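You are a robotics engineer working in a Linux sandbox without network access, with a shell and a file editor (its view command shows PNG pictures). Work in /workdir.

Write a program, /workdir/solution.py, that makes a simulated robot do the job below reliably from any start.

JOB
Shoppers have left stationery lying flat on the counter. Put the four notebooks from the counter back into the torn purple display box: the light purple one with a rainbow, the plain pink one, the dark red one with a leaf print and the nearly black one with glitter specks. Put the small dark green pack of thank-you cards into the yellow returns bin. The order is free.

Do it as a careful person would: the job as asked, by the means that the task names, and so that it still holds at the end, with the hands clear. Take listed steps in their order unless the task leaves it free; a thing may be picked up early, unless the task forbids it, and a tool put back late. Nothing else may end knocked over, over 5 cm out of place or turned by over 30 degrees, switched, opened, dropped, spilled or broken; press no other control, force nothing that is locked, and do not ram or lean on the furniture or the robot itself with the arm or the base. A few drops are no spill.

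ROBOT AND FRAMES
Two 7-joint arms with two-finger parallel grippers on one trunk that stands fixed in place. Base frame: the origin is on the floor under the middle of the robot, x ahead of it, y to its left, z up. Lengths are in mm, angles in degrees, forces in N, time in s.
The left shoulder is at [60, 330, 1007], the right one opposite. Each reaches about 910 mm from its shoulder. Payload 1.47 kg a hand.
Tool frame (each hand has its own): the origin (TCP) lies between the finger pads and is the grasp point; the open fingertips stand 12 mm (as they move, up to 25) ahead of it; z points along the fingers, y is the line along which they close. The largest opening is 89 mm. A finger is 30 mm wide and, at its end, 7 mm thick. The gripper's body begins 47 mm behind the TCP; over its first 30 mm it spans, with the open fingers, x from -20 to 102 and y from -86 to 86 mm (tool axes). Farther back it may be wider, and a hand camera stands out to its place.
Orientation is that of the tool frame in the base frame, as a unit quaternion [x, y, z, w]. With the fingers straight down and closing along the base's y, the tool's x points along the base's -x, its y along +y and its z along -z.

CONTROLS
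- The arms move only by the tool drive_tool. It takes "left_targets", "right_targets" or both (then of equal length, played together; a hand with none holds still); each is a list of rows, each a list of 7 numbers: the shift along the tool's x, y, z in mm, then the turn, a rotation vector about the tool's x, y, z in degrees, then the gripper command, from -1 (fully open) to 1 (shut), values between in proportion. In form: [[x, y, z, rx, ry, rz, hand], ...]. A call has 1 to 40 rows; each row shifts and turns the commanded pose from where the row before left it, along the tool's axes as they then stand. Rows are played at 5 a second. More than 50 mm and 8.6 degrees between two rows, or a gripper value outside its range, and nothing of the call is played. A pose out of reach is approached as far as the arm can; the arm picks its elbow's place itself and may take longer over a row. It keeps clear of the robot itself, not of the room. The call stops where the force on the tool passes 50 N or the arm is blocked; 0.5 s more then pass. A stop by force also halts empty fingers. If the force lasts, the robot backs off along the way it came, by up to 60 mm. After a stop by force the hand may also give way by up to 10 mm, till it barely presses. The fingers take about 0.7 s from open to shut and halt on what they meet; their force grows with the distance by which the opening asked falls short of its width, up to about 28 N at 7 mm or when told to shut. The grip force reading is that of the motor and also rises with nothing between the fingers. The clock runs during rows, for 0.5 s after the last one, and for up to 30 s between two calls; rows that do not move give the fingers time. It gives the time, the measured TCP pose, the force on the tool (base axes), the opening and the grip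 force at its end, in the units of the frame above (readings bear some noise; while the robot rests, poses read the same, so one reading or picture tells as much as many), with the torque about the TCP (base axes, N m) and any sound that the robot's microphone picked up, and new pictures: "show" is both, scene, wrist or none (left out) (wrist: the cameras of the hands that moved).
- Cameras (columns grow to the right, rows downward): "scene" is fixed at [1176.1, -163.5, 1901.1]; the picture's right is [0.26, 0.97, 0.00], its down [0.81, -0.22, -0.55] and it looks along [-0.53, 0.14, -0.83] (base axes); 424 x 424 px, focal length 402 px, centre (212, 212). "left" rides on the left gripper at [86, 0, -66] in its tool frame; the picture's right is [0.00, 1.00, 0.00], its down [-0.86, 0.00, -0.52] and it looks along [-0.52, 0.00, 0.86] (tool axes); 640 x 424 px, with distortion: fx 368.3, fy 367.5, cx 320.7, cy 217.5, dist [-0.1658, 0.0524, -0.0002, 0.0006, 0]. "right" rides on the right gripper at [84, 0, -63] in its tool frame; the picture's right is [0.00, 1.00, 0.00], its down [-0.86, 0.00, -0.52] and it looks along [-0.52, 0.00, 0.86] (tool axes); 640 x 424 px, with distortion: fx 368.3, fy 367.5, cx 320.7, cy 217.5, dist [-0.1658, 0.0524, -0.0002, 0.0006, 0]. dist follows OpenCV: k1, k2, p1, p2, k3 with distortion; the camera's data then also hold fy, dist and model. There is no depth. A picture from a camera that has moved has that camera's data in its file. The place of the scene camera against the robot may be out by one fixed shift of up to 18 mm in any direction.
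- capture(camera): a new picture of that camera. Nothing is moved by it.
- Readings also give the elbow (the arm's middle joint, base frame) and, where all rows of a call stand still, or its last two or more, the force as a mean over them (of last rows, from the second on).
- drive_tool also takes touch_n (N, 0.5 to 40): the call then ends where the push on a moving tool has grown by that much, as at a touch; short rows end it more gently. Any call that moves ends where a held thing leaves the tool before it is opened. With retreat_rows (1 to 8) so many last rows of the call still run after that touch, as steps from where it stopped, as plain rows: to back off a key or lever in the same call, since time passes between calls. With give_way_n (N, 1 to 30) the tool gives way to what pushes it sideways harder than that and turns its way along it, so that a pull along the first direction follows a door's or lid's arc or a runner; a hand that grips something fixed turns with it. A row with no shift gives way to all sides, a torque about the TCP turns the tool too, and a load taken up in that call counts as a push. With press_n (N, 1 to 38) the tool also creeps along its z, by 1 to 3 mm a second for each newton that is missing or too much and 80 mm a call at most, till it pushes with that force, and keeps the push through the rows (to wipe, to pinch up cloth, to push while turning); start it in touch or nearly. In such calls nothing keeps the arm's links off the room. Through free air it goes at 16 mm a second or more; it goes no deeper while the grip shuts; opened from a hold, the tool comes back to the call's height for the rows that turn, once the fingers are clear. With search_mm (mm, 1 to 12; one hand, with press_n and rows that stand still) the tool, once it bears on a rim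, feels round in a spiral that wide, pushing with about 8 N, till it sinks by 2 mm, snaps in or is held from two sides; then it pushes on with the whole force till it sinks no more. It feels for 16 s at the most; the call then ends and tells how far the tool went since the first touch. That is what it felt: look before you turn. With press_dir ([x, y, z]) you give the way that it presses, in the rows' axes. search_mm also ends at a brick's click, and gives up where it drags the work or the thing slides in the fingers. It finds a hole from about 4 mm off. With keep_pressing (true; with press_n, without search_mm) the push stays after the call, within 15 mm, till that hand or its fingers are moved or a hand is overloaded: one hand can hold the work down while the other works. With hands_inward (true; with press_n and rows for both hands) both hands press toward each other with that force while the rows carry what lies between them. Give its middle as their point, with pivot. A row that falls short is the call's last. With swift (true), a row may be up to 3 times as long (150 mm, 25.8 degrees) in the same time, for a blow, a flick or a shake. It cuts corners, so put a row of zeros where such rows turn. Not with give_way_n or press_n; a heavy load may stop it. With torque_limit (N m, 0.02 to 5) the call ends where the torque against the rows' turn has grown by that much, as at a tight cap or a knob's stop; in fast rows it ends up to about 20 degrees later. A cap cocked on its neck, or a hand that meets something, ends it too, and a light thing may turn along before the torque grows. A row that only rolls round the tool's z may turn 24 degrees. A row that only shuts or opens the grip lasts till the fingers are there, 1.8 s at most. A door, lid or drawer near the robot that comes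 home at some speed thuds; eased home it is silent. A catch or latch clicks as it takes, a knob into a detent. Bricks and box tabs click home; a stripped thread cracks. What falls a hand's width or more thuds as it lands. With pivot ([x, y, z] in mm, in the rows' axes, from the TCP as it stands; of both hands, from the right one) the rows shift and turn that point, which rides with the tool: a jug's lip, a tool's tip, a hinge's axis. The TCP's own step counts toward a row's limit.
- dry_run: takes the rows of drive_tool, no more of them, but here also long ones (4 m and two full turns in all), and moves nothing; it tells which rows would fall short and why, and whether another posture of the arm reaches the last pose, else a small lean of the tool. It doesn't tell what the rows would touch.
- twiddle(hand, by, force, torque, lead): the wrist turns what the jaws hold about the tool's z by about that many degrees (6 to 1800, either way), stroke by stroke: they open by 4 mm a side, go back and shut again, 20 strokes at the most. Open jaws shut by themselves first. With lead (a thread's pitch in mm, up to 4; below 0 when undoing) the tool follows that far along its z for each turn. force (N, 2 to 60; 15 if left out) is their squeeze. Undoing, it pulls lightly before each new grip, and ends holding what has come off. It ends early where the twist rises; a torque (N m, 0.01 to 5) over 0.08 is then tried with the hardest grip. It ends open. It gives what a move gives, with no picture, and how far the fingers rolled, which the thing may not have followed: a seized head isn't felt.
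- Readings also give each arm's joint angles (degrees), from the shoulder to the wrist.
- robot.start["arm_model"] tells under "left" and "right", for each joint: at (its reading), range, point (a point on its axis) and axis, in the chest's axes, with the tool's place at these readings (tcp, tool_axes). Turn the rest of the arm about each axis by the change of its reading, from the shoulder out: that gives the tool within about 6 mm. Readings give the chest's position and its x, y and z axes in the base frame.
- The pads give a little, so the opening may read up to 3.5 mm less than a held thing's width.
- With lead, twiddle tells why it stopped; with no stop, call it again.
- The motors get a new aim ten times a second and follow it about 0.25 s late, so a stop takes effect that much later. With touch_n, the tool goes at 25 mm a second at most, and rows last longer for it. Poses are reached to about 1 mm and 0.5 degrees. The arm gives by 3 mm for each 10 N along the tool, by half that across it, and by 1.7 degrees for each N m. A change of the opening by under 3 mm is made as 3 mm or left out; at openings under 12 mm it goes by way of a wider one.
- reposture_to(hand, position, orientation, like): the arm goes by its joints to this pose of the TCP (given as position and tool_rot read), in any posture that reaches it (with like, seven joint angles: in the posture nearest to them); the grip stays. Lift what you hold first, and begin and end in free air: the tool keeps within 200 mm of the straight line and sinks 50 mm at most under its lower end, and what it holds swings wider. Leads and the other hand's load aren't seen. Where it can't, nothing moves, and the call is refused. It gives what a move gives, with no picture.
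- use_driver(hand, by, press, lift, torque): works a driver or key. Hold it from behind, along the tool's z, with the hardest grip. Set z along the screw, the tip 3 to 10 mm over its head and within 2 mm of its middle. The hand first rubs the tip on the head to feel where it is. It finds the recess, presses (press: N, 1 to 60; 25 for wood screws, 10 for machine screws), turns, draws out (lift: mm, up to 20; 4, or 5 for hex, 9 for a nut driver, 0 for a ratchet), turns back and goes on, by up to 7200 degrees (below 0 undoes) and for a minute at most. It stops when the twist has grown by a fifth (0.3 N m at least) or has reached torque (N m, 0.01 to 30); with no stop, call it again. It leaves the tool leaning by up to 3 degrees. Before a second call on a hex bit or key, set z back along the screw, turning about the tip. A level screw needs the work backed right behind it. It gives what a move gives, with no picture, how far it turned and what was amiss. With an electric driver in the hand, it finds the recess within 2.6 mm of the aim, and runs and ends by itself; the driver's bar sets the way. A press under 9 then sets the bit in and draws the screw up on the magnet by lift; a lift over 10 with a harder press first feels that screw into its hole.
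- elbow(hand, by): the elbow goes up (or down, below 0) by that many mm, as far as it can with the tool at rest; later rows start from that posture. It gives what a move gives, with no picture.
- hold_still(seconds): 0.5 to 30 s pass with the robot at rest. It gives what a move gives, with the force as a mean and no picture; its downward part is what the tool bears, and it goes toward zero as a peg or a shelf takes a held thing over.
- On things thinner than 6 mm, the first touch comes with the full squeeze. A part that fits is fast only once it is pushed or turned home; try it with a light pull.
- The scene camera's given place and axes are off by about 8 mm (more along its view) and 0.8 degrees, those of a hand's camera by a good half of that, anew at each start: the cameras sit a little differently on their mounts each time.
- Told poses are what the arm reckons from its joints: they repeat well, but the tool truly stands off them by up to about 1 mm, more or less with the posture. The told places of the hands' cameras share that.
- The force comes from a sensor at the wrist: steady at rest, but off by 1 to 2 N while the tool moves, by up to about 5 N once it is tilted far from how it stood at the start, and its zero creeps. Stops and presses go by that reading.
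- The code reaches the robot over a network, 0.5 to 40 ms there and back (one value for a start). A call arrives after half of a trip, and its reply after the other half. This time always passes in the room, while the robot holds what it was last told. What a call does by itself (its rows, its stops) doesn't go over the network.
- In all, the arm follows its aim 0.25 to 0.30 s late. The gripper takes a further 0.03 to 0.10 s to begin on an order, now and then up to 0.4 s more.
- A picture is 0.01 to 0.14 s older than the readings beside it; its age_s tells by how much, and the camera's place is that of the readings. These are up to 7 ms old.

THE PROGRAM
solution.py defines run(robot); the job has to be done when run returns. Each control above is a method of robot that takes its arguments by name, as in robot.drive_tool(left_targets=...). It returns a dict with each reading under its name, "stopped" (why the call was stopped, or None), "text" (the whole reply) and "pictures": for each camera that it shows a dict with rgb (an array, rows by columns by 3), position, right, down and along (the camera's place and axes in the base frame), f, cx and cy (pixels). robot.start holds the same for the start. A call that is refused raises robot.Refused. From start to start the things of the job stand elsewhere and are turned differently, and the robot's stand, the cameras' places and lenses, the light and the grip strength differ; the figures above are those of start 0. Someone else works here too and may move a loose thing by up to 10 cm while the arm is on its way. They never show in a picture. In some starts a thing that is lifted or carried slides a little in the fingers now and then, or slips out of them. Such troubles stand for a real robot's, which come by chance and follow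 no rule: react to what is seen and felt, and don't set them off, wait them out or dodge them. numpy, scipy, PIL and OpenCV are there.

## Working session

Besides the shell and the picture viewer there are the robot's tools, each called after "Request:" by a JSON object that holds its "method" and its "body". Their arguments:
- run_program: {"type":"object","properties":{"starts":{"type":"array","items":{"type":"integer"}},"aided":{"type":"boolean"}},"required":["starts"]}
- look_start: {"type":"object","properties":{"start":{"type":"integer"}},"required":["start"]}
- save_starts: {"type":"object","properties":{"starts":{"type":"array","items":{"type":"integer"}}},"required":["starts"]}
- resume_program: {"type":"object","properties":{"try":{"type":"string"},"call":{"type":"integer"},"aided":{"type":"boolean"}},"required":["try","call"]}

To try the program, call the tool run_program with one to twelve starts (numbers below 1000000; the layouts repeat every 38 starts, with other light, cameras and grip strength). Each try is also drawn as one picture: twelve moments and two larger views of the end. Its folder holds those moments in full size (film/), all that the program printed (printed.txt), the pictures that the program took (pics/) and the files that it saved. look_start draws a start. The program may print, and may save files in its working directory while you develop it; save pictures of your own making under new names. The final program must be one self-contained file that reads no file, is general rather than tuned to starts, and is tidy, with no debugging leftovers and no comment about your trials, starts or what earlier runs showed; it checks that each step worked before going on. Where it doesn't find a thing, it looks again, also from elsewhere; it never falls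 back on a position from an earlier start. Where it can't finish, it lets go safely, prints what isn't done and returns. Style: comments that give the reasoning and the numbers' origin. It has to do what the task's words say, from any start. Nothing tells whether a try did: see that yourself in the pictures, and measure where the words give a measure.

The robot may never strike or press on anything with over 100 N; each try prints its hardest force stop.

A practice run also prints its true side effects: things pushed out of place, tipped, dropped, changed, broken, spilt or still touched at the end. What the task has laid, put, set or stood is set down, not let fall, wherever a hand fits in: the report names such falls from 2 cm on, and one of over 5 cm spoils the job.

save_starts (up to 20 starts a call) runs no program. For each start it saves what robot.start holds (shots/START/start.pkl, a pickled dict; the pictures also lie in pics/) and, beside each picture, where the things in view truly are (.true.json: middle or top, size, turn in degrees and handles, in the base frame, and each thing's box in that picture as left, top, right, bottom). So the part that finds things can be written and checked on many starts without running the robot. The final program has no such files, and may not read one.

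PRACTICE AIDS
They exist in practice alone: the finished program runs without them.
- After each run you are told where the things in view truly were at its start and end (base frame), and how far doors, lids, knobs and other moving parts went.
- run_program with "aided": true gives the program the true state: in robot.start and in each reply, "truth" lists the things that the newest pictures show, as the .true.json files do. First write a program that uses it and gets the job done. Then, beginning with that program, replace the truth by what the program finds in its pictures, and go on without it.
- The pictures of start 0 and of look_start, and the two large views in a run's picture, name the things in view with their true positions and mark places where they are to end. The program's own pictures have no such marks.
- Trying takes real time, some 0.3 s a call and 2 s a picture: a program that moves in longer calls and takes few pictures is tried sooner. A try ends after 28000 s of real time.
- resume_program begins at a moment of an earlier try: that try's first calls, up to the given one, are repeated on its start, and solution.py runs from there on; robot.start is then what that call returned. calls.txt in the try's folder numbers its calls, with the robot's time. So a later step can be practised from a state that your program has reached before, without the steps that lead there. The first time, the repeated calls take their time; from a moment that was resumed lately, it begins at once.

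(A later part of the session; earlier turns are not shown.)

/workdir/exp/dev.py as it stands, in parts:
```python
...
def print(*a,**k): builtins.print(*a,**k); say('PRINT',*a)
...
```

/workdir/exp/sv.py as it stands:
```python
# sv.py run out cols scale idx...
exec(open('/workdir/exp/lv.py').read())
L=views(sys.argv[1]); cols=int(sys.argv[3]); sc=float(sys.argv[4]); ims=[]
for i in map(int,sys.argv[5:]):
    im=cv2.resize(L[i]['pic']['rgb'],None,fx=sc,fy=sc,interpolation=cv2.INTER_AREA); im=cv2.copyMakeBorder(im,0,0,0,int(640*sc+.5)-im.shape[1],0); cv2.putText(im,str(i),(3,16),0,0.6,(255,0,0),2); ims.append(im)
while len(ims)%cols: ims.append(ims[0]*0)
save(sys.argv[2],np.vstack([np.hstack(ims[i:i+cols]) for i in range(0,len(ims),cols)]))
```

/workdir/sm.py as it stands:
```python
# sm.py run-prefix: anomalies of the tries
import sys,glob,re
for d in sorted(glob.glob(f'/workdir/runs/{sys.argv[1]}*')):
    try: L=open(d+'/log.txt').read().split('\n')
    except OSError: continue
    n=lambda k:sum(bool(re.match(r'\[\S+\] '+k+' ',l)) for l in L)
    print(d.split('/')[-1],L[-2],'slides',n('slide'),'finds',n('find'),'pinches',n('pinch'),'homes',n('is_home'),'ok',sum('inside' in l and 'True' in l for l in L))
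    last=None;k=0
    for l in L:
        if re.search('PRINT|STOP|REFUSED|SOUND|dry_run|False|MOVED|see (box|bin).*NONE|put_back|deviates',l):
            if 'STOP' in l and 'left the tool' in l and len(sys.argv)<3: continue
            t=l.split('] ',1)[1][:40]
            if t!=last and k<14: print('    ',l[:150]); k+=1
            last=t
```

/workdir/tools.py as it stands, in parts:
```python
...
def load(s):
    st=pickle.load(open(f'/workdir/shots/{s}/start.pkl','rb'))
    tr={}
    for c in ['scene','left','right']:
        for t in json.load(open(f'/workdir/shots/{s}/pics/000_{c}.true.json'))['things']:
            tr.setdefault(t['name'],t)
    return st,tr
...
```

Request:
{"method": "run_program", "body": {"starts": [9,10,11,17,18,19]}}

```text
start 9: the program ran to its end; ended at 402 s after 268 calls; force stops 0; side effects: none; picture: runs/026_start9/film.png
truly, at the start (base frame, mm): rainbow notebook middle [372.0, 198.0, 863.0], turned 171.0 degrees; torn display box top [661.0, 260.0, 863.0], turned -90.0 degrees; plain notebook middle [370.0, 420.0, 863.0], turned -12.0 degrees; leaf notebook middle [553.0, -23.0, 863.0], turned 77.0 degrees; glitter notebook middle [374.0, -179.0, 863.0], turned 13.0 degrees; small thank-you card pack middle [557.0, -434.0, 865.0], turned 114.0 degrees; returns bin middle [758.0, 15.0, 902.0], turned 92.0 degrees; torn box flap middle [555.0, 252.0, 870.0], turned to -0.0 degrees (shut 88.0, open 0.0)
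truly, at the end (base frame, mm): 
truly, parts that move: torn box flap turns from 88 (shut) to 0 (open) degrees: -0 at the start, -0 to -0 on the way, -0 at the end; top stock chest drawer slides from 0 (shut) to 615 (open) mm: 0 at the start, 0 to 0 on the way, 0 at the end; price checker switch turns from -12 (shut) to 12 (open) degrees: 12 at the start, 12 to 12 on the way, 12 at the end; void key slides from 0 (shut) to 3 (open) mm: -0 at the start, -0 to -0 on the way, -0 at the end; clear key slides from 0 (shut) to 3 (open) mm: -0 at the start, -0 to -0 on the way, -0 at the end; second stock chest drawer slides from 0 (shut) to 615 (open) mm: 0 at the start, 0 to 0 on the way, 0 at the end; print key slides from 0 (shut) to 3 (open) mm: -0 at the start, -0 to -0 on the way, -0 at the end; left counter cupboard door turns from 0 (shut) to 108 (open) degrees: 0 at the start, 0 to 0 on the way, 0 at the end

start 10: the program ran to its end; ended at 375 s after 249 calls; force stops 0; side effects: none; picture: runs/026_start10/film.png
truly, at the start (base frame, mm): rainbow notebook middle [372.0, 234.0, 863.0], turned 83.0 degrees; torn display box top [611.0, 310.0, 863.0], turned -90.0 degrees; plain notebook middle [358.0, 424.0, 863.0], turned -104.0 degrees; leaf notebook middle [370.0, 60.0, 863.0], turned -90.0 degrees; glitter notebook middle [372.0, -97.0, 863.0], turned 168.0 degrees; small thank-you card pack middle [502.0, -411.0, 865.0], turned -49.0 degrees; returns bin middle [590.0, 60.0, 902.0], turned -90.0 degrees; price checker switch middle [556.0, -113.0, 899.0], turned to 12.0 degrees (shut -12.0, open 12.0); void key middle [556.0, -190.0, 898.0], slid to -0.0 (shut 0.0, open 3.0); clear key middle [556.0, -250.0, 898.0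], slid to -0.0 (shut 0.0, open 3.0); torn box flap middle [505.0, 302.0, 870.0], turned to -0.0 degrees (shut 88.0, open 0.0)
truly, at the end (base frame, mm): 
truly, parts that move: price checker switch turns from -12 (shut) to 12 (open) degrees: 12 at the start, 12 to 12 on the way, 12 at the end; void key slides from 0 (shut) to 3 (open) mm: -0 at the start, -0 to -0 on the way, -0 at the end; clear key slides from 0 (shut) to 3 (open) mm: -0 at the start, -0 to -0 on the way, -0 at the end; torn box flap turns from 88 (shut) to 0 (open) degrees: -0 at the start, -0 to -0 on the way, -0 at the end; top stock chest drawer slides from 0 (shut) to 615 (open) mm: 0 at the start, 0 to 0 on the way, 0 at the end; second stock chest drawer slides from 0 (shut) to 615 (open) mm: 0 at the start, 0 to 0 on the way, 0 at the end; left counter cupboard door turns from 0 (shut) to 108 (open) degrees: 0 at the start, 0 to 0 on the way, 0 at the end; print key slides from 0 (shut) to 3 (open) mm: -0 at the start, -0 to -0 on the way, -0 at the end

start 11: the program ran to its end; ended at 376 s after 242 calls; force stops 0; side effects: none; picture: runs/026_start11/film.png
truly, at the start (base frame, mm): rainbow notebook middle [373.0, 221.0, 863.0], turned 108.0 degrees; torn display box top [611.0, 310.0, 863.0], turned -90.0 degrees; plain notebook middle [351.0, 444.0, 863.0], turned -155.0 degrees; leaf notebook middle [370.0, 60.0, 863.0], turned -90.0 degrees; glitter notebook middle [370.0, -90.0, 863.0], turned -90.0 degrees; small thank-you card pack middle [311.0, -449.0, 865.0], turned 88.0 degrees; returns bin middle [590.0, 60.0, 902.0], turned -90.0 degrees; price checker switch middle [556.0, -113.0, 899.0], turned to 12.0 degrees (shut -12.0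, open 12.0); void key middle [556.0, -190.0, 898.0], slid to -0.0 (shut 0.0, open 3.0); clear key middle [556.0, -250.0, 898.0], slid to -0.0 (shut 0.0, open 3.0)
truly, at the end (base frame, mm): 
truly, parts that move: price checker switch turns from -12 (shut) to 12 (open) degrees: 12 at the start, 12 to 12 on the way, 12 at the end; void key slides from 0 (shut) to 3 (open) mm: -0 at the start, -0 to -0 on the way, -0 at the end; clear key slides from 0 (shut) to 3 (open) mm: -0 at the start, -0 to -0 on the way, -0 at the end; torn box flap turns from 88 (shut) to 0 (open) degrees: -0 at the start, -0 to -0 on the way, -0 at the end; top stock chest drawer slides from 0 (shut) to 615 (open) mm: 0 at the start, 0 to 0 on the way, 0 at the end; second stock chest drawer slides from 0 (shut) to 615 (open) mm: 0 at the start, 0 to 0 on the way, 0 at the end; left counter cupboard door turns from 0 (shut) to 108 (open) degrees: 0 at the start, 0 to 0 on the way, 0 at the end; right counter cupboard door turns from 0 (shut) to 108 (open) degrees: 0 at the start, 0 to 0 on the way, 0 at the end

start 17: the program ran to its end; ended at 390 s after 257 calls; force stops 0; side effects: none; picture: runs/026_start17/film.png
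truly, at the start (base frame, mm): rainbow notebook middle [433.0, 66.0, 863.0], turned -64.0 degrees; torn display box top [566.0, 298.0, 863.0], turned -45.0 degrees; plain notebook middle [253.0, 214.0, 863.0], turned -123.0 degrees; leaf notebook middle [541.0, -60.0, 863.0], turned 143.0 degrees; glitter notebook middle [670.0, -193.0, 863.0], turned 34.0 degrees; small thank-you card pack middle [826.0, -305.0, 865.0], turned -1.0 degrees; returns bin middle [728.0, 106.0, 902.0], turned -45.0 degrees; torn box flap middle [497.0, 217.0, 870.0], turned to -0.0 degrees (shut 88.0, open 0.0); torn display box middle [566.0, 297.0, 944.0], turned -45.0 degrees
truly, at the end (base frame, mm): rainbow notebook middle [637.0, 229.0, 937.0], turned -133.0 degrees; torn display box top [567.0, 297.0, 863.0], turned -45.0 degrees; plain notebook middle [496.0, 361.0, 937.0], turned -130.0 degrees; leaf notebook middle [629.0, 238.0, 936.0], turned 47.0 degrees; glitter notebook middle [622.0, 243.0, 935.0], turned 47.0 degrees; small thank-you card pack middle [758.0, 138.0, 868.0], turned -45.0 degrees; returns bin middle [728.0, 106.0, 902.0], turned -45.0 degrees
truly, parts that move: torn box flap turns from 88 (shut) to 0 (open) degrees: -0 at the start, -0 to -0 on the way, -0 at the end; price checker switch turns from -12 (shut) to 12 (open) degrees: 12 at the start, 12 to 12 on the way, 12 at the end; void key slides from 0 (shut) to 3 (open) mm: -0 at the start, -0 to -0 on the way, -0 at the end; clear key slides from 0 (shut) to 3 (open) mm: -0 at the start, -0 to -0 on the way, -0 at the end; top stock chest drawer slides from 0 (shut) to 615 (open) mm: 0 at the start, 0 to 0 on the way, 0 at the end; second stock chest drawer slides from 0 (shut) to 615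 (open) mm: 0 at the start, 0 to 0 on the way, 0 at the end; left counter cupboard door turns from 0 (shut) to 108 (open) degrees: 0 at the start, 0 to 0 on the way, 0 at the end

start 18: the program ran to its end; ended at 434 s after 279 calls; force stops 0; side effects: none; picture: runs/026_start18/film.png
truly, at the start (base frame, mm): rainbow notebook middle [446.0, 32.0, 863.0], turned 33.0 degrees; torn display box top [566.0, 227.0, 863.0], turned -45.0 degrees; plain notebook middle [292.0, 124.0, 863.0], turned 133.0 degrees; leaf notebook middle [674.0, -15.0, 863.0], turned -161.0 degrees; glitter notebook middle [672.0, -284.0, 863.0], turned 32.0 degrees; small thank-you card pack middle [878.0, -282.0, 865.0], turned -43.0 degrees; returns bin middle [817.0, 132.0, 902.0], turned -136.0 degrees
truly, at the end (base frame, mm): rainbow notebook middle [628.0, 167.0, 936.0], turned 47.0 degrees; torn display box top [567.0, 227.0, 863.0], turned -45.0 degrees; plain notebook middle [620.0, 175.0, 935.0], turned 47.0 degrees; leaf notebook middle [494.0, 289.0, 937.0], turned -130.0 degrees; glitter notebook middle [639.0, 161.0, 937.0], turned 47.0 degrees; small thank-you card pack middle [852.0, 105.0, 868.0], turned -133.0 degrees; returns bin middle [819.0, 130.0, 902.0], turned -135.0 degrees
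truly, parts that move: torn box flap turns from 88 (shut) to 0 (open) degrees: -0 at the start, -0 to -0 on the way, -0 at the end; price checker switch turns from -12 (shut) to 12 (open) degrees: 12 at the start, 12 to 12 on the way, 12 at the end; void key slides from 0 (shut) to 3 (open) mm: -0 at the start, -0 to -0 on the way, -0 at the end; clear key slides from 0 (shut) to 3 (open) mm: -0 at the start, -0 to -0 on the way, -0 at the end; left counter cupboard door turns from 0 (shut) to 108 (open) degrees: 0 at the start, 0 to 0 on the way, 0 at the end; top stock chest drawer slides from 0 (shut) to 615 (open) mm: 0 at the start, 0 to 0 on the way, 0 at the end; second stock chest drawer slides from 0 (shut) to 615 (open) mm: 0 at the start, 0 to 0 on the way, 0 at the end

start 19: the program ran to its end; ended at 821 s after 615 calls; force stops 0; side effects: tin tray was pushed out of place; picture: runs/026_start19/film.png
truly, at the start (base frame, mm): rainbow notebook middle [310.0, 270.0, 863.0], turned -90.0 degrees; torn display box top [561.0, 360.0, 863.0], turned -90.0 degrees; plain notebook middle [346.0, 457.0, 863.0], turned -49.0 degrees; leaf notebook middle [320.0, 110.0, 863.0], turned -90.0 degrees; glitter notebook middle [353.0, -47.0, 863.0], turned -96.0 degrees; small thank-you card pack middle [312.0, -399.0, 865.0], turned -36.0 degrees; returns bin middle [561.0, 100.0, 902.0], turned 96.0 degrees; price checker switch middle [506.0, -63.0, 899.0], turned to 12.0 degrees (shut -12.0, open 12.0); void key middle [506.0, -140.0, 898.0], slid to -0.0 (shut 0.0, open 3.0); clear key middle [506.0, -200.0, 898.0], slid to -0.0 (shut 0.0, open 3.0)
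truly, at the end (base frame, mm): rainbow notebook middle [565.0, 261.0, 937.0], turned -178.0 degrees; torn display box top [561.0, 360.0, 863.0], turned -90.0 degrees; plain notebook middle [540.0, 452.0, 937.0], turned -177.0 degrees; leaf notebook middle [560.0, 441.0, 936.0], turned -177.0 degrees; glitter notebook middle [564.0, 273.0, 936.0], turned 1.0 degrees; small thank-you card pack middle [312.0, -399.0, 865.0], turned -36.0 degrees; returns bin middle [561.0, 100.0, 902.0], turned 96.0 degrees
truly, parts that move: price checker switch turns from -12 (shut) to 12 (open) degrees: 12 at the start, 12 to 12 on the way, 12 at the end; void key slides from 0 (shut) to 3 (open) mm: -0 at the start, -0 to -0 on the way, -0 at the end; clear key slides from 0 (shut) to 3 (open) mm: -0 at the start, -0 to -0 on the way, -0 at the end; torn box flap turns from 88 (shut) to 0 (open) degrees: -0 at the start, -0 to -0 on the way, -0 at the end; top stock chest drawer slides from 0 (shut) to 615 (open) mm: 0 at the start, 0 to 0 on the way, 0 at the end; second stock chest drawer slides from 0 (shut) to 615 (open) mm: 0 at the start, 0 to 0 on the way, 0 at the end; left counter cupboard door turns from 0 (shut) to 108 (open) degrees: 0 at the start, 0 to 0 on the way, 0 at the end; print key slides from 0 (shut) to 3 (open) mm: -0 at the start, -0 to -0 on the way, -0 at the end
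pink notebook: the box has been moved
rainbow notebook: the rainbow notebook is not in the left hand
leaf notebook: it does not show in the box
leaf notebook: the leaf notebook is not to be seen on the counter
glitter notebook: there is no place to pinch the glitter notebook
glitter notebook: there is no place to pinch the glitter notebook
card pack: there is no place to pinch the card pack
card pack: there is no place to pinch the card pack
leaf notebook: the leaf notebook is not to be seen on the counter
leaf notebook: the leaf notebook is not to be seen on the counter
glitter notebook: there is no place to pinch the glitter notebook
glitter notebook: there is no place to pinch the glitter notebook
card pack: there is no place to pinch the card pack
card pack: there is no place to pinch the card pack
leaf notebook: the leaf notebook is not to be seen on the counter
glitter notebook: the glitter notebook is not in the left hand
card pack: there is no place to pinch the card pack
card pack: there is no place to pinch the card pack
card pack: there is no place to pinch the card pack
card pack: there is no place to pinch the card pack
Not done: the card pack is not in the bin.
```

```bash
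cd /workdir; python3 sm.py 026; ls runs/026_start9 runs/026_start9/film
```

```text
026_start10 [375|464] end slides 9 finds 0 pinches 5 homes 5 ok 5
026_start11 [376|457] end slides 8 finds 0 pinches 5 homes 5 ok 5
026_start17 [390|463] end slides 9 finds 0 pinches 5 homes 5 ok 5
026_start18 [434|521] end slides 10 finds 1 pinches 5 homes 5 ok 5
     [125|165]   MOVED rainbow notebook [23] [ 86.3 -15.7] -8
     [335|415]   hop deviates left [ 37.4   1.5  11.8 100.6  -9.4  79.7  82.5] [-16.6   0.   16.7   0.2  -0.3  -0.2   0.3] 1.4s
026_start19 [821|980] end slides 26 finds 23 pinches 6 homes 11 ok 4
     [84|111]   shifted box 7 20 MOVED
     [84|111] PRINT pink notebook: the box has been moved
     [186|230] PRINT rainbow notebook: the rainbow notebook is not in the left hand
     [203|253]   inside rainbow notebook 39 False
     [207|259]   inside rainbow notebook 41 False
     [380|466]   see box [68] NONE
     [380|466]   MOVED box [116.2  14.7 252.5]
     [383|469]   MOVED box [ 95.7 -12.3 264.8]
     [383|470]   inside leaf notebook 70 False
     [387|473]   see box [72] NONE
     [387|474]   MOVED box [17.4 23.8 -6.2]
     [390|476]   see box [74] NONE
     [390|477]   MOVED box [  59.6   54.2 -262.2]
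     [392|479]   MOVED box [   9.1    2.7 -183.5]
026_start9 [402|489] end slides 11 finds 0 pinches 5 homes 5 ok 5
     [221|275]   hop deviates left [ 37.   -0.3  13.8 108.3 -35.6  85.8 -16.9] [-15.3  -0.2  15.2   0.1   0.2  -0.2  -0.2] 1.7s
     [375|464]   hop deviates right [ 56.   -1.3 -34.9 116.2 -27.3  29.6 150.2] [-16.    0.2  15.9  -0.1   1.3  -0.1  -0.9] 2.5s
runs/026_start9:
calls.txt
film
film.png
log.txt
pics
printed.txt
solution.py
views.pkl

runs/026_start9/film:
00_0s.png
01_19s.png
02_44s.png
03_76s.png
04_104s.png
05_136s.png
06_161s.png
07_194s.png
08_239s.png
09_307s.png
10_364s.png
11_402s.png
```

View /workdir/runs/026_start9/film.png

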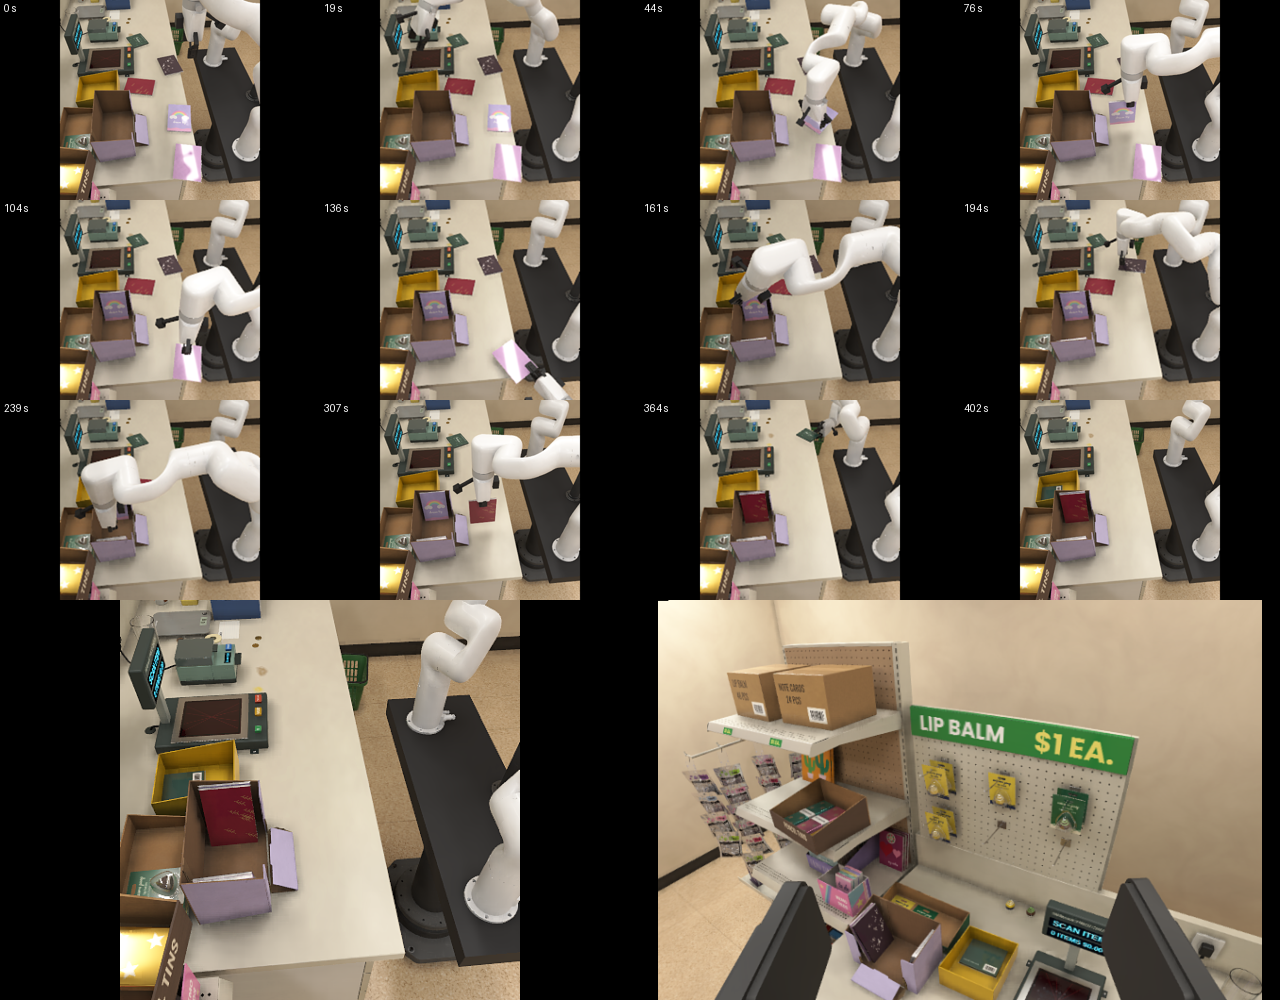

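View /workdir/runs/026_start19/film.png

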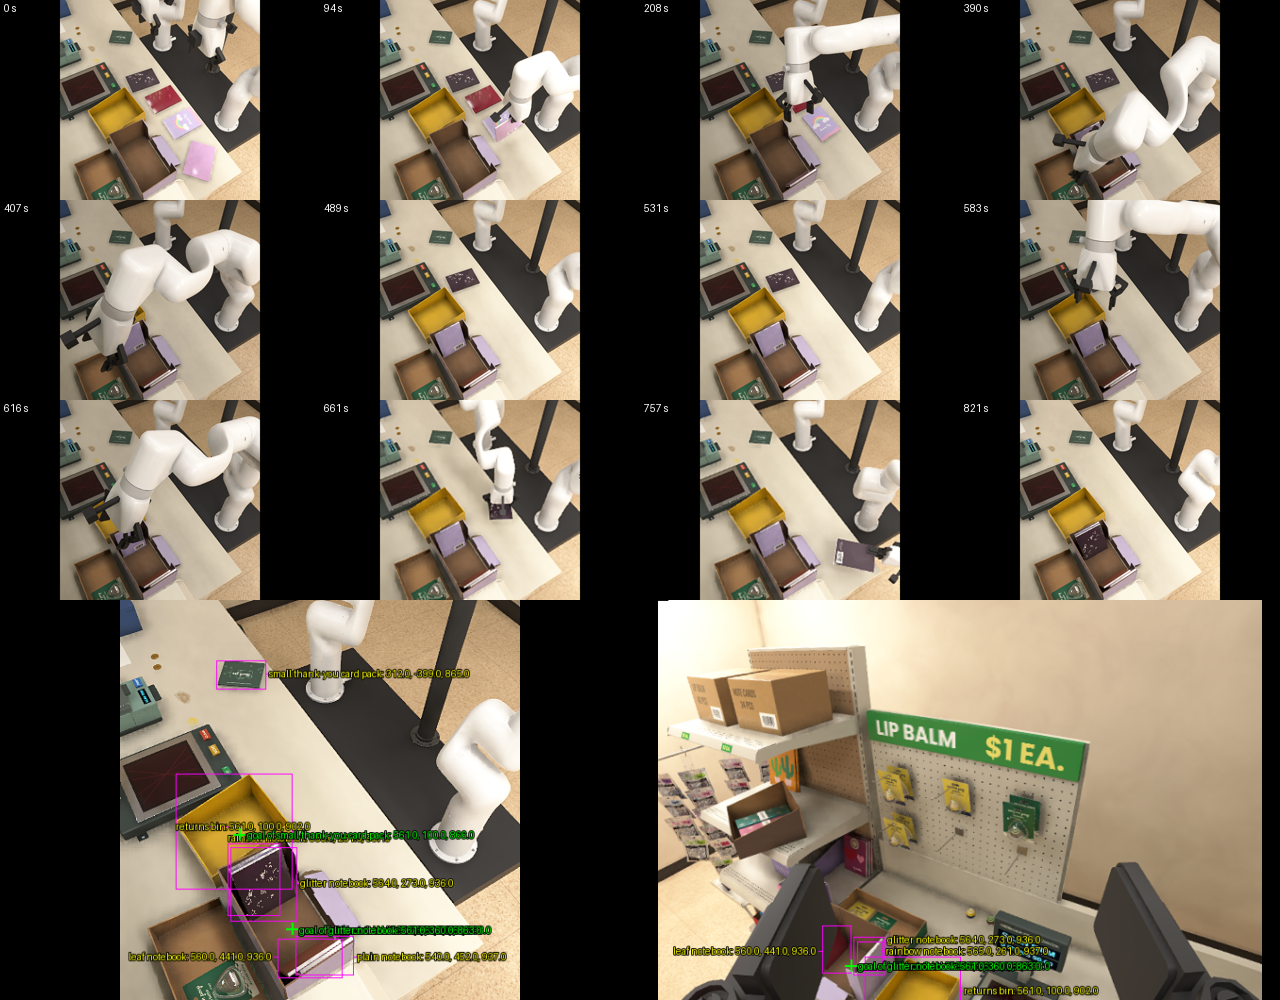

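```bash
cd /workdir; grep -nE "box|PRINT|stand|is_home" runs/026_start19/log.txt | cut -c1-130 | head -70
```

```text
4:[10|10] find_home box call 9
5:[10|14]   see box [0, 1, 3, 2, 4, 5] [564.8 357.7   2.2]
7:[13|18]   see box [6] [561.8 356.7   1.7]
49:[78|103] stand left call 56
51:[84|111]   shifted box 7 20 MOVED
52:[84|111] PRINT pink notebook: the box has been moved
53:[87|114] find_home box call 62
55:[89|119]   see box [21] [562.3 355.7   1.9]
56:[89|119] stand left call 66
58:[94|126]   shifted box 22 23 no
60:[106|139] is_home pink notebook call 76
61:[106|139] find_home box call 76
63:[109|142]   see box [24] [561.3 357.2   1.9]
112:[180|223] stand left call 130
114:[186|230] PRINT rainbow notebook: the rainbow notebook is not in the left hand
116:[190|242] is_home rainbow notebook call 136
117:[190|242] find_home box call 136
119:[203|253]   see box [39] [562.3 357.2   1.9]
124:[203|253] find_home box call 141
126:[207|258]   see box [41] [564.8 357.7   2.2]
180:[264|327] stand left call 195
182:[269|336]   shifted box 42 57 no
184:[282|349] is_home rainbow notebook call 206
185:[282|349] find_home box call 206
187:[285|353]   see box [58] [562.8 357.2   1.7]
215:[352|429] stand left call 246
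217:[363|448]   shifted box 59 67 no
219:[377|462] is_home leaf notebook call 259
220:[377|462] find_home box call 259
222:[380|466]   see box [68] NONE
223:[380|466]   MOVED box [116.2  14.7 252.5]
224:[380|466]   see box [69] [679.  372.  254.2]
226:[383|469]   MOVED box [ 95.7 -12.3 264.8]
227:[383|469]   see box [70] [658.5 345.  266.4]
231:[383|470] find_home box call 268
233:[387|473]   see box [72] NONE
234:[387|474]   MOVED box [17.4 23.8 -6.2]
235:[387|474]   see box [73] [675.9 368.7 260.2]
237:[390|476]   see box [74] NONE
238:[390|477]   MOVED box [  59.6   54.2 -262.2]
239:[390|477]   see box [75] [718.  399.2   4.2]
241:[392|479]   MOVED box [   9.1    2.7 -183.5]
242:[392|479]   see box [76] [667.5 347.7  82.9]
246:[392|480] PRINT leaf notebook: it does not show in the box
248:[394|484] is_home leaf notebook call 283
249:[394|484] find_home box call 283
251:[400|489]   see box [78] NONE
252:[400|490]   see box [79] NONE
253:[400|490]   MOVED box [ 54.5  47.5 -80.8]
254:[400|490]   see box [80] [722.  395.2   2.2]
256:[402|493]   MOVED box [-1.  19.5 -4.8]
257:[402|493]   see box [81] [666.5 367.2  78.2]
261:[402|493] find_home box call 292
263:[404|496]   see box [83] NONE
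264:[404|496]   MOVED box [ 60.3  34.1 276. ]
265:[404|496]   see box [84] [726.9 401.3 354.2]
267:[407|499]   MOVED box [ 56.8  36.1 279.8]
268:[407|499]   see box [85] [723.4 403.3 357.9]
294:[424|516] PRINT leaf notebook: the leaf notebook is not to be seen on the counter
298:[426|521] PRINT glitter notebook: there is no place to pinch the glitter notebook
306:[437|534] PRINT glitter notebook: there is no place to pinch the glitter notebook
310:[440|542] PRINT card pack: there is no place to pinch the card pack
318:[454|558] PRINT card pack: there is no place to pinch the card pack
320:[459|565] is_home leaf notebook call 337
321:[459|565] find_home box call 337
323:[468|572]   MOVED box [-11.    9.5   1. ]
324:[468|572]   see box [97] [712.4 412.8 358.9]
328:[468|573] find_home box call 343
330:[473|577]   see box [99] NONE
331:[473|578]   MOVED box [  15.5  -15.5 -358.8]
```

```bash
cd /workdir; export OMP_NUM_THREADS=1; python3 exp/sv.py 026_start19 o.png 3 0.66 58 68 69 70 72 74 76 20 7; grep -nE "see box|PRINT|stand|STOP|glide touch" runs/026_start19/log.txt | sed -n '45,200p' | cut -c1-130 | awk 'NR>10' | grep -v "no place" | tail -32
```

```text
365:[505|618]   see box [111] [708.4 414.3  -4.1]
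371:[509|622]   see box [113] NONE
373:[509|623]   see box [114] [673.9 364.8 260.2]
376:[513|627]   see box [115] [657.9 343.3 266.2]
402:[531|646] PRINT leaf notebook: the leaf notebook is not to be seen on the counter
440:[577|704]   see box [129] [640.9 350.8 263.9]
446:[580|707]   see box [131] NONE
448:[580|708]   see box [132] [569.  338.7   0.2]
451:[583|711]   see box [133] [629.  325.7  79.2]
477:[598|726] PRINT leaf notebook: the leaf notebook is not to be seen on the counter
482:[614|745]   see box [143] NONE
484:[614|746]   see box [144] [670.  368.1 256.2]
487:[616|748]   see box [145] [656.5 344.1 266.2]
493:[621|753]   see box [147] NONE
495:[621|753]   see box [148] [569.  338.7   0.2]
497:[623|756]   see box [149] NONE
499:[623|756]   see box [150] [568.8 341.7   0.2]
502:[626|759]   see box [151] [565.3 357.2   2.2]
515:[655|794]   glide touch_n touched off [ 0.1  0.3 10.1] F [-0.8, 0.1, 0.7] gap 88.8
524:[671|810]   glide touch_n touched off [-0.3 -0.3 10.3] F [-0.4, -0.3, 1.1] gap 88.8
532:[689|825]   glide touch_n  off [-0.3 -0.4  1.2] F [-0.5, 0.9, -1.0] gap 39.6
533:[693|829] stand left call 528
534:[700|842]   STOP reposture_to stopped (left hand): the held thing left the tool; the commanded pose is now the measured one
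535:[703|842] PRINT glitter notebook: the glitter notebook is not in the left hand
540:[713|853]   see box [161] [562.8 356.7   1.2]
545:[717|858]   see box [163] [565.3 357.2   2.2]
557:[731|872]   glide touch_n touched off [-0.4 -0.  10.9] F [0.4, 0.4, 0.0] gap 88.8
568:[753|893]   glide touch_n  off [ 0.1 -0.  -0.2] F [0.5, 0.2, 1.0] gap 40.3
569:[757|898] stand left call 575
572:[771|918]   glide touch_n touched off [ 0.4  0.7 16.3] F [0.0, 0.1, -0.3] gap 6.7
576:[779|926]   see box [172] [563.3 357.2   1.2]
611:[821|980] PRINT Not done: the card pack is not in the bin.
```

View /workdir/o.png

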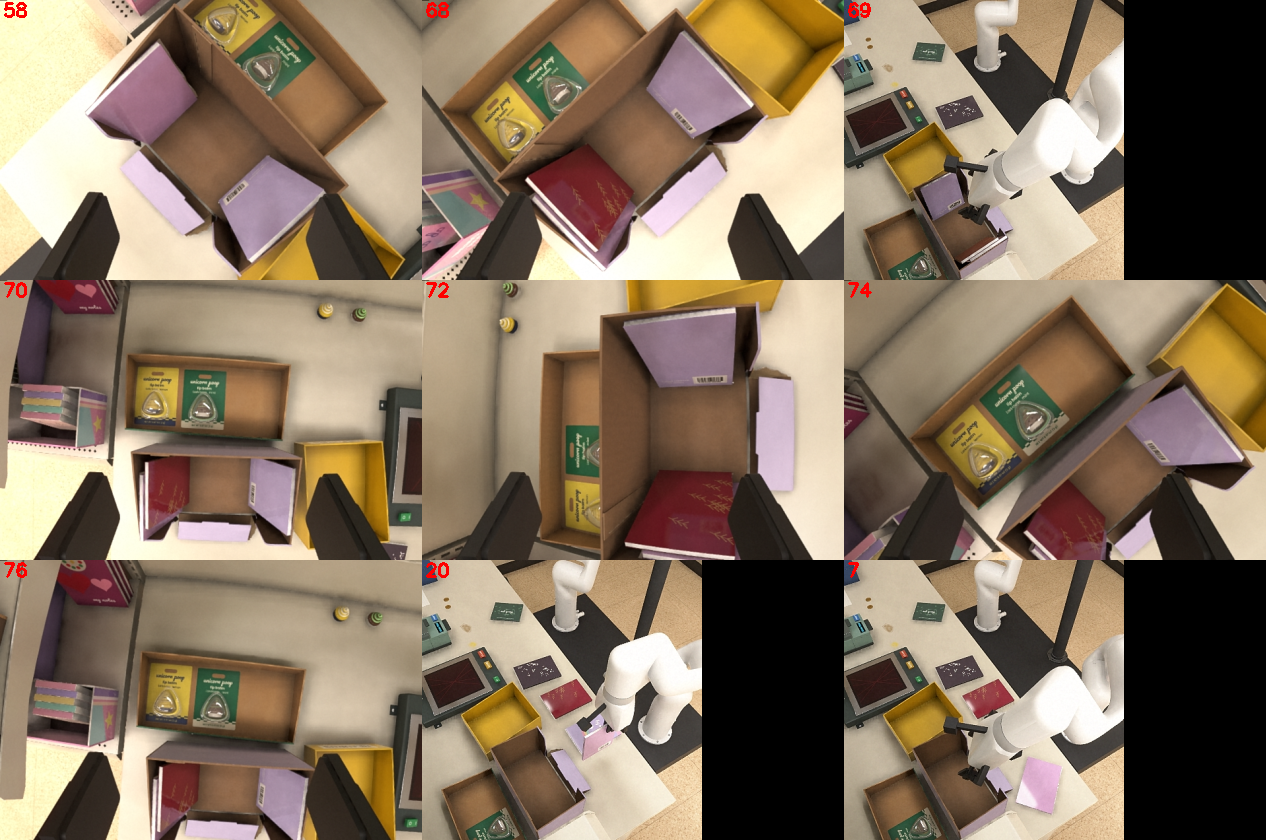

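```bash
cd /workdir; sed -n '259,275p' runs/026_start19/calls.txt | cut -c1-200; grep -l -i "tin tray" -r shots/*/pics/*.json 2>/dev/null | head -3; python3 - <<'EOF'
import json,glob
names={}
for f in glob.glob('/workdir/shots/*/**/*.true.json',recursive=True):
    d=json.load(open(f))
    for t in (d if isinstance(d,list) else d.get('things',d.get('truth',[]))): names[t['name']]=names.get(t['name'],0)+1
print(names)
EOF
export OMP_NUM_THREADS=1; python3 exp/sv.py 026_start19 o.png 3 0.66 70 76 81 85 97 111 115 129 145
```

```text
259 376.9 s drive_tool
260 378.8 s reposture_to
261 378.8 s dry_run
262 380.2 s drive_tool
263 380.2 s capture
264 380.4 s capture
265 382.8 s reposture_to
266 382.8 s dry_run
267 382.8 s capture
268 383.0 s capture
269 385.2 s reposture_to
270 387.1 s reposture_to
271 387.1 s dry_run
272 387.1 s capture
273 387.3 s capture
274 389.6 s reposture_to
275 389.6 s dry_run
shots/1/pics/000_left.true.json
shots/1/pics/000_right.true.json
shots/1/pics/000_scene.true.json
{'rainbow notebook': 120, 'torn display box': 186, 'plain notebook': 120, 'leaf notebook': 120, 'glitter notebook': 120, 'small thank-you card pack': 120, 'returns bin': 120, 'price checker switch': 45, 'void key': 39, 'torn box flap': 69, 'clear key': 33, 'sealed pencil tin': 15, 'pencil tin tray': 15, 'memo pad': 24}
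```

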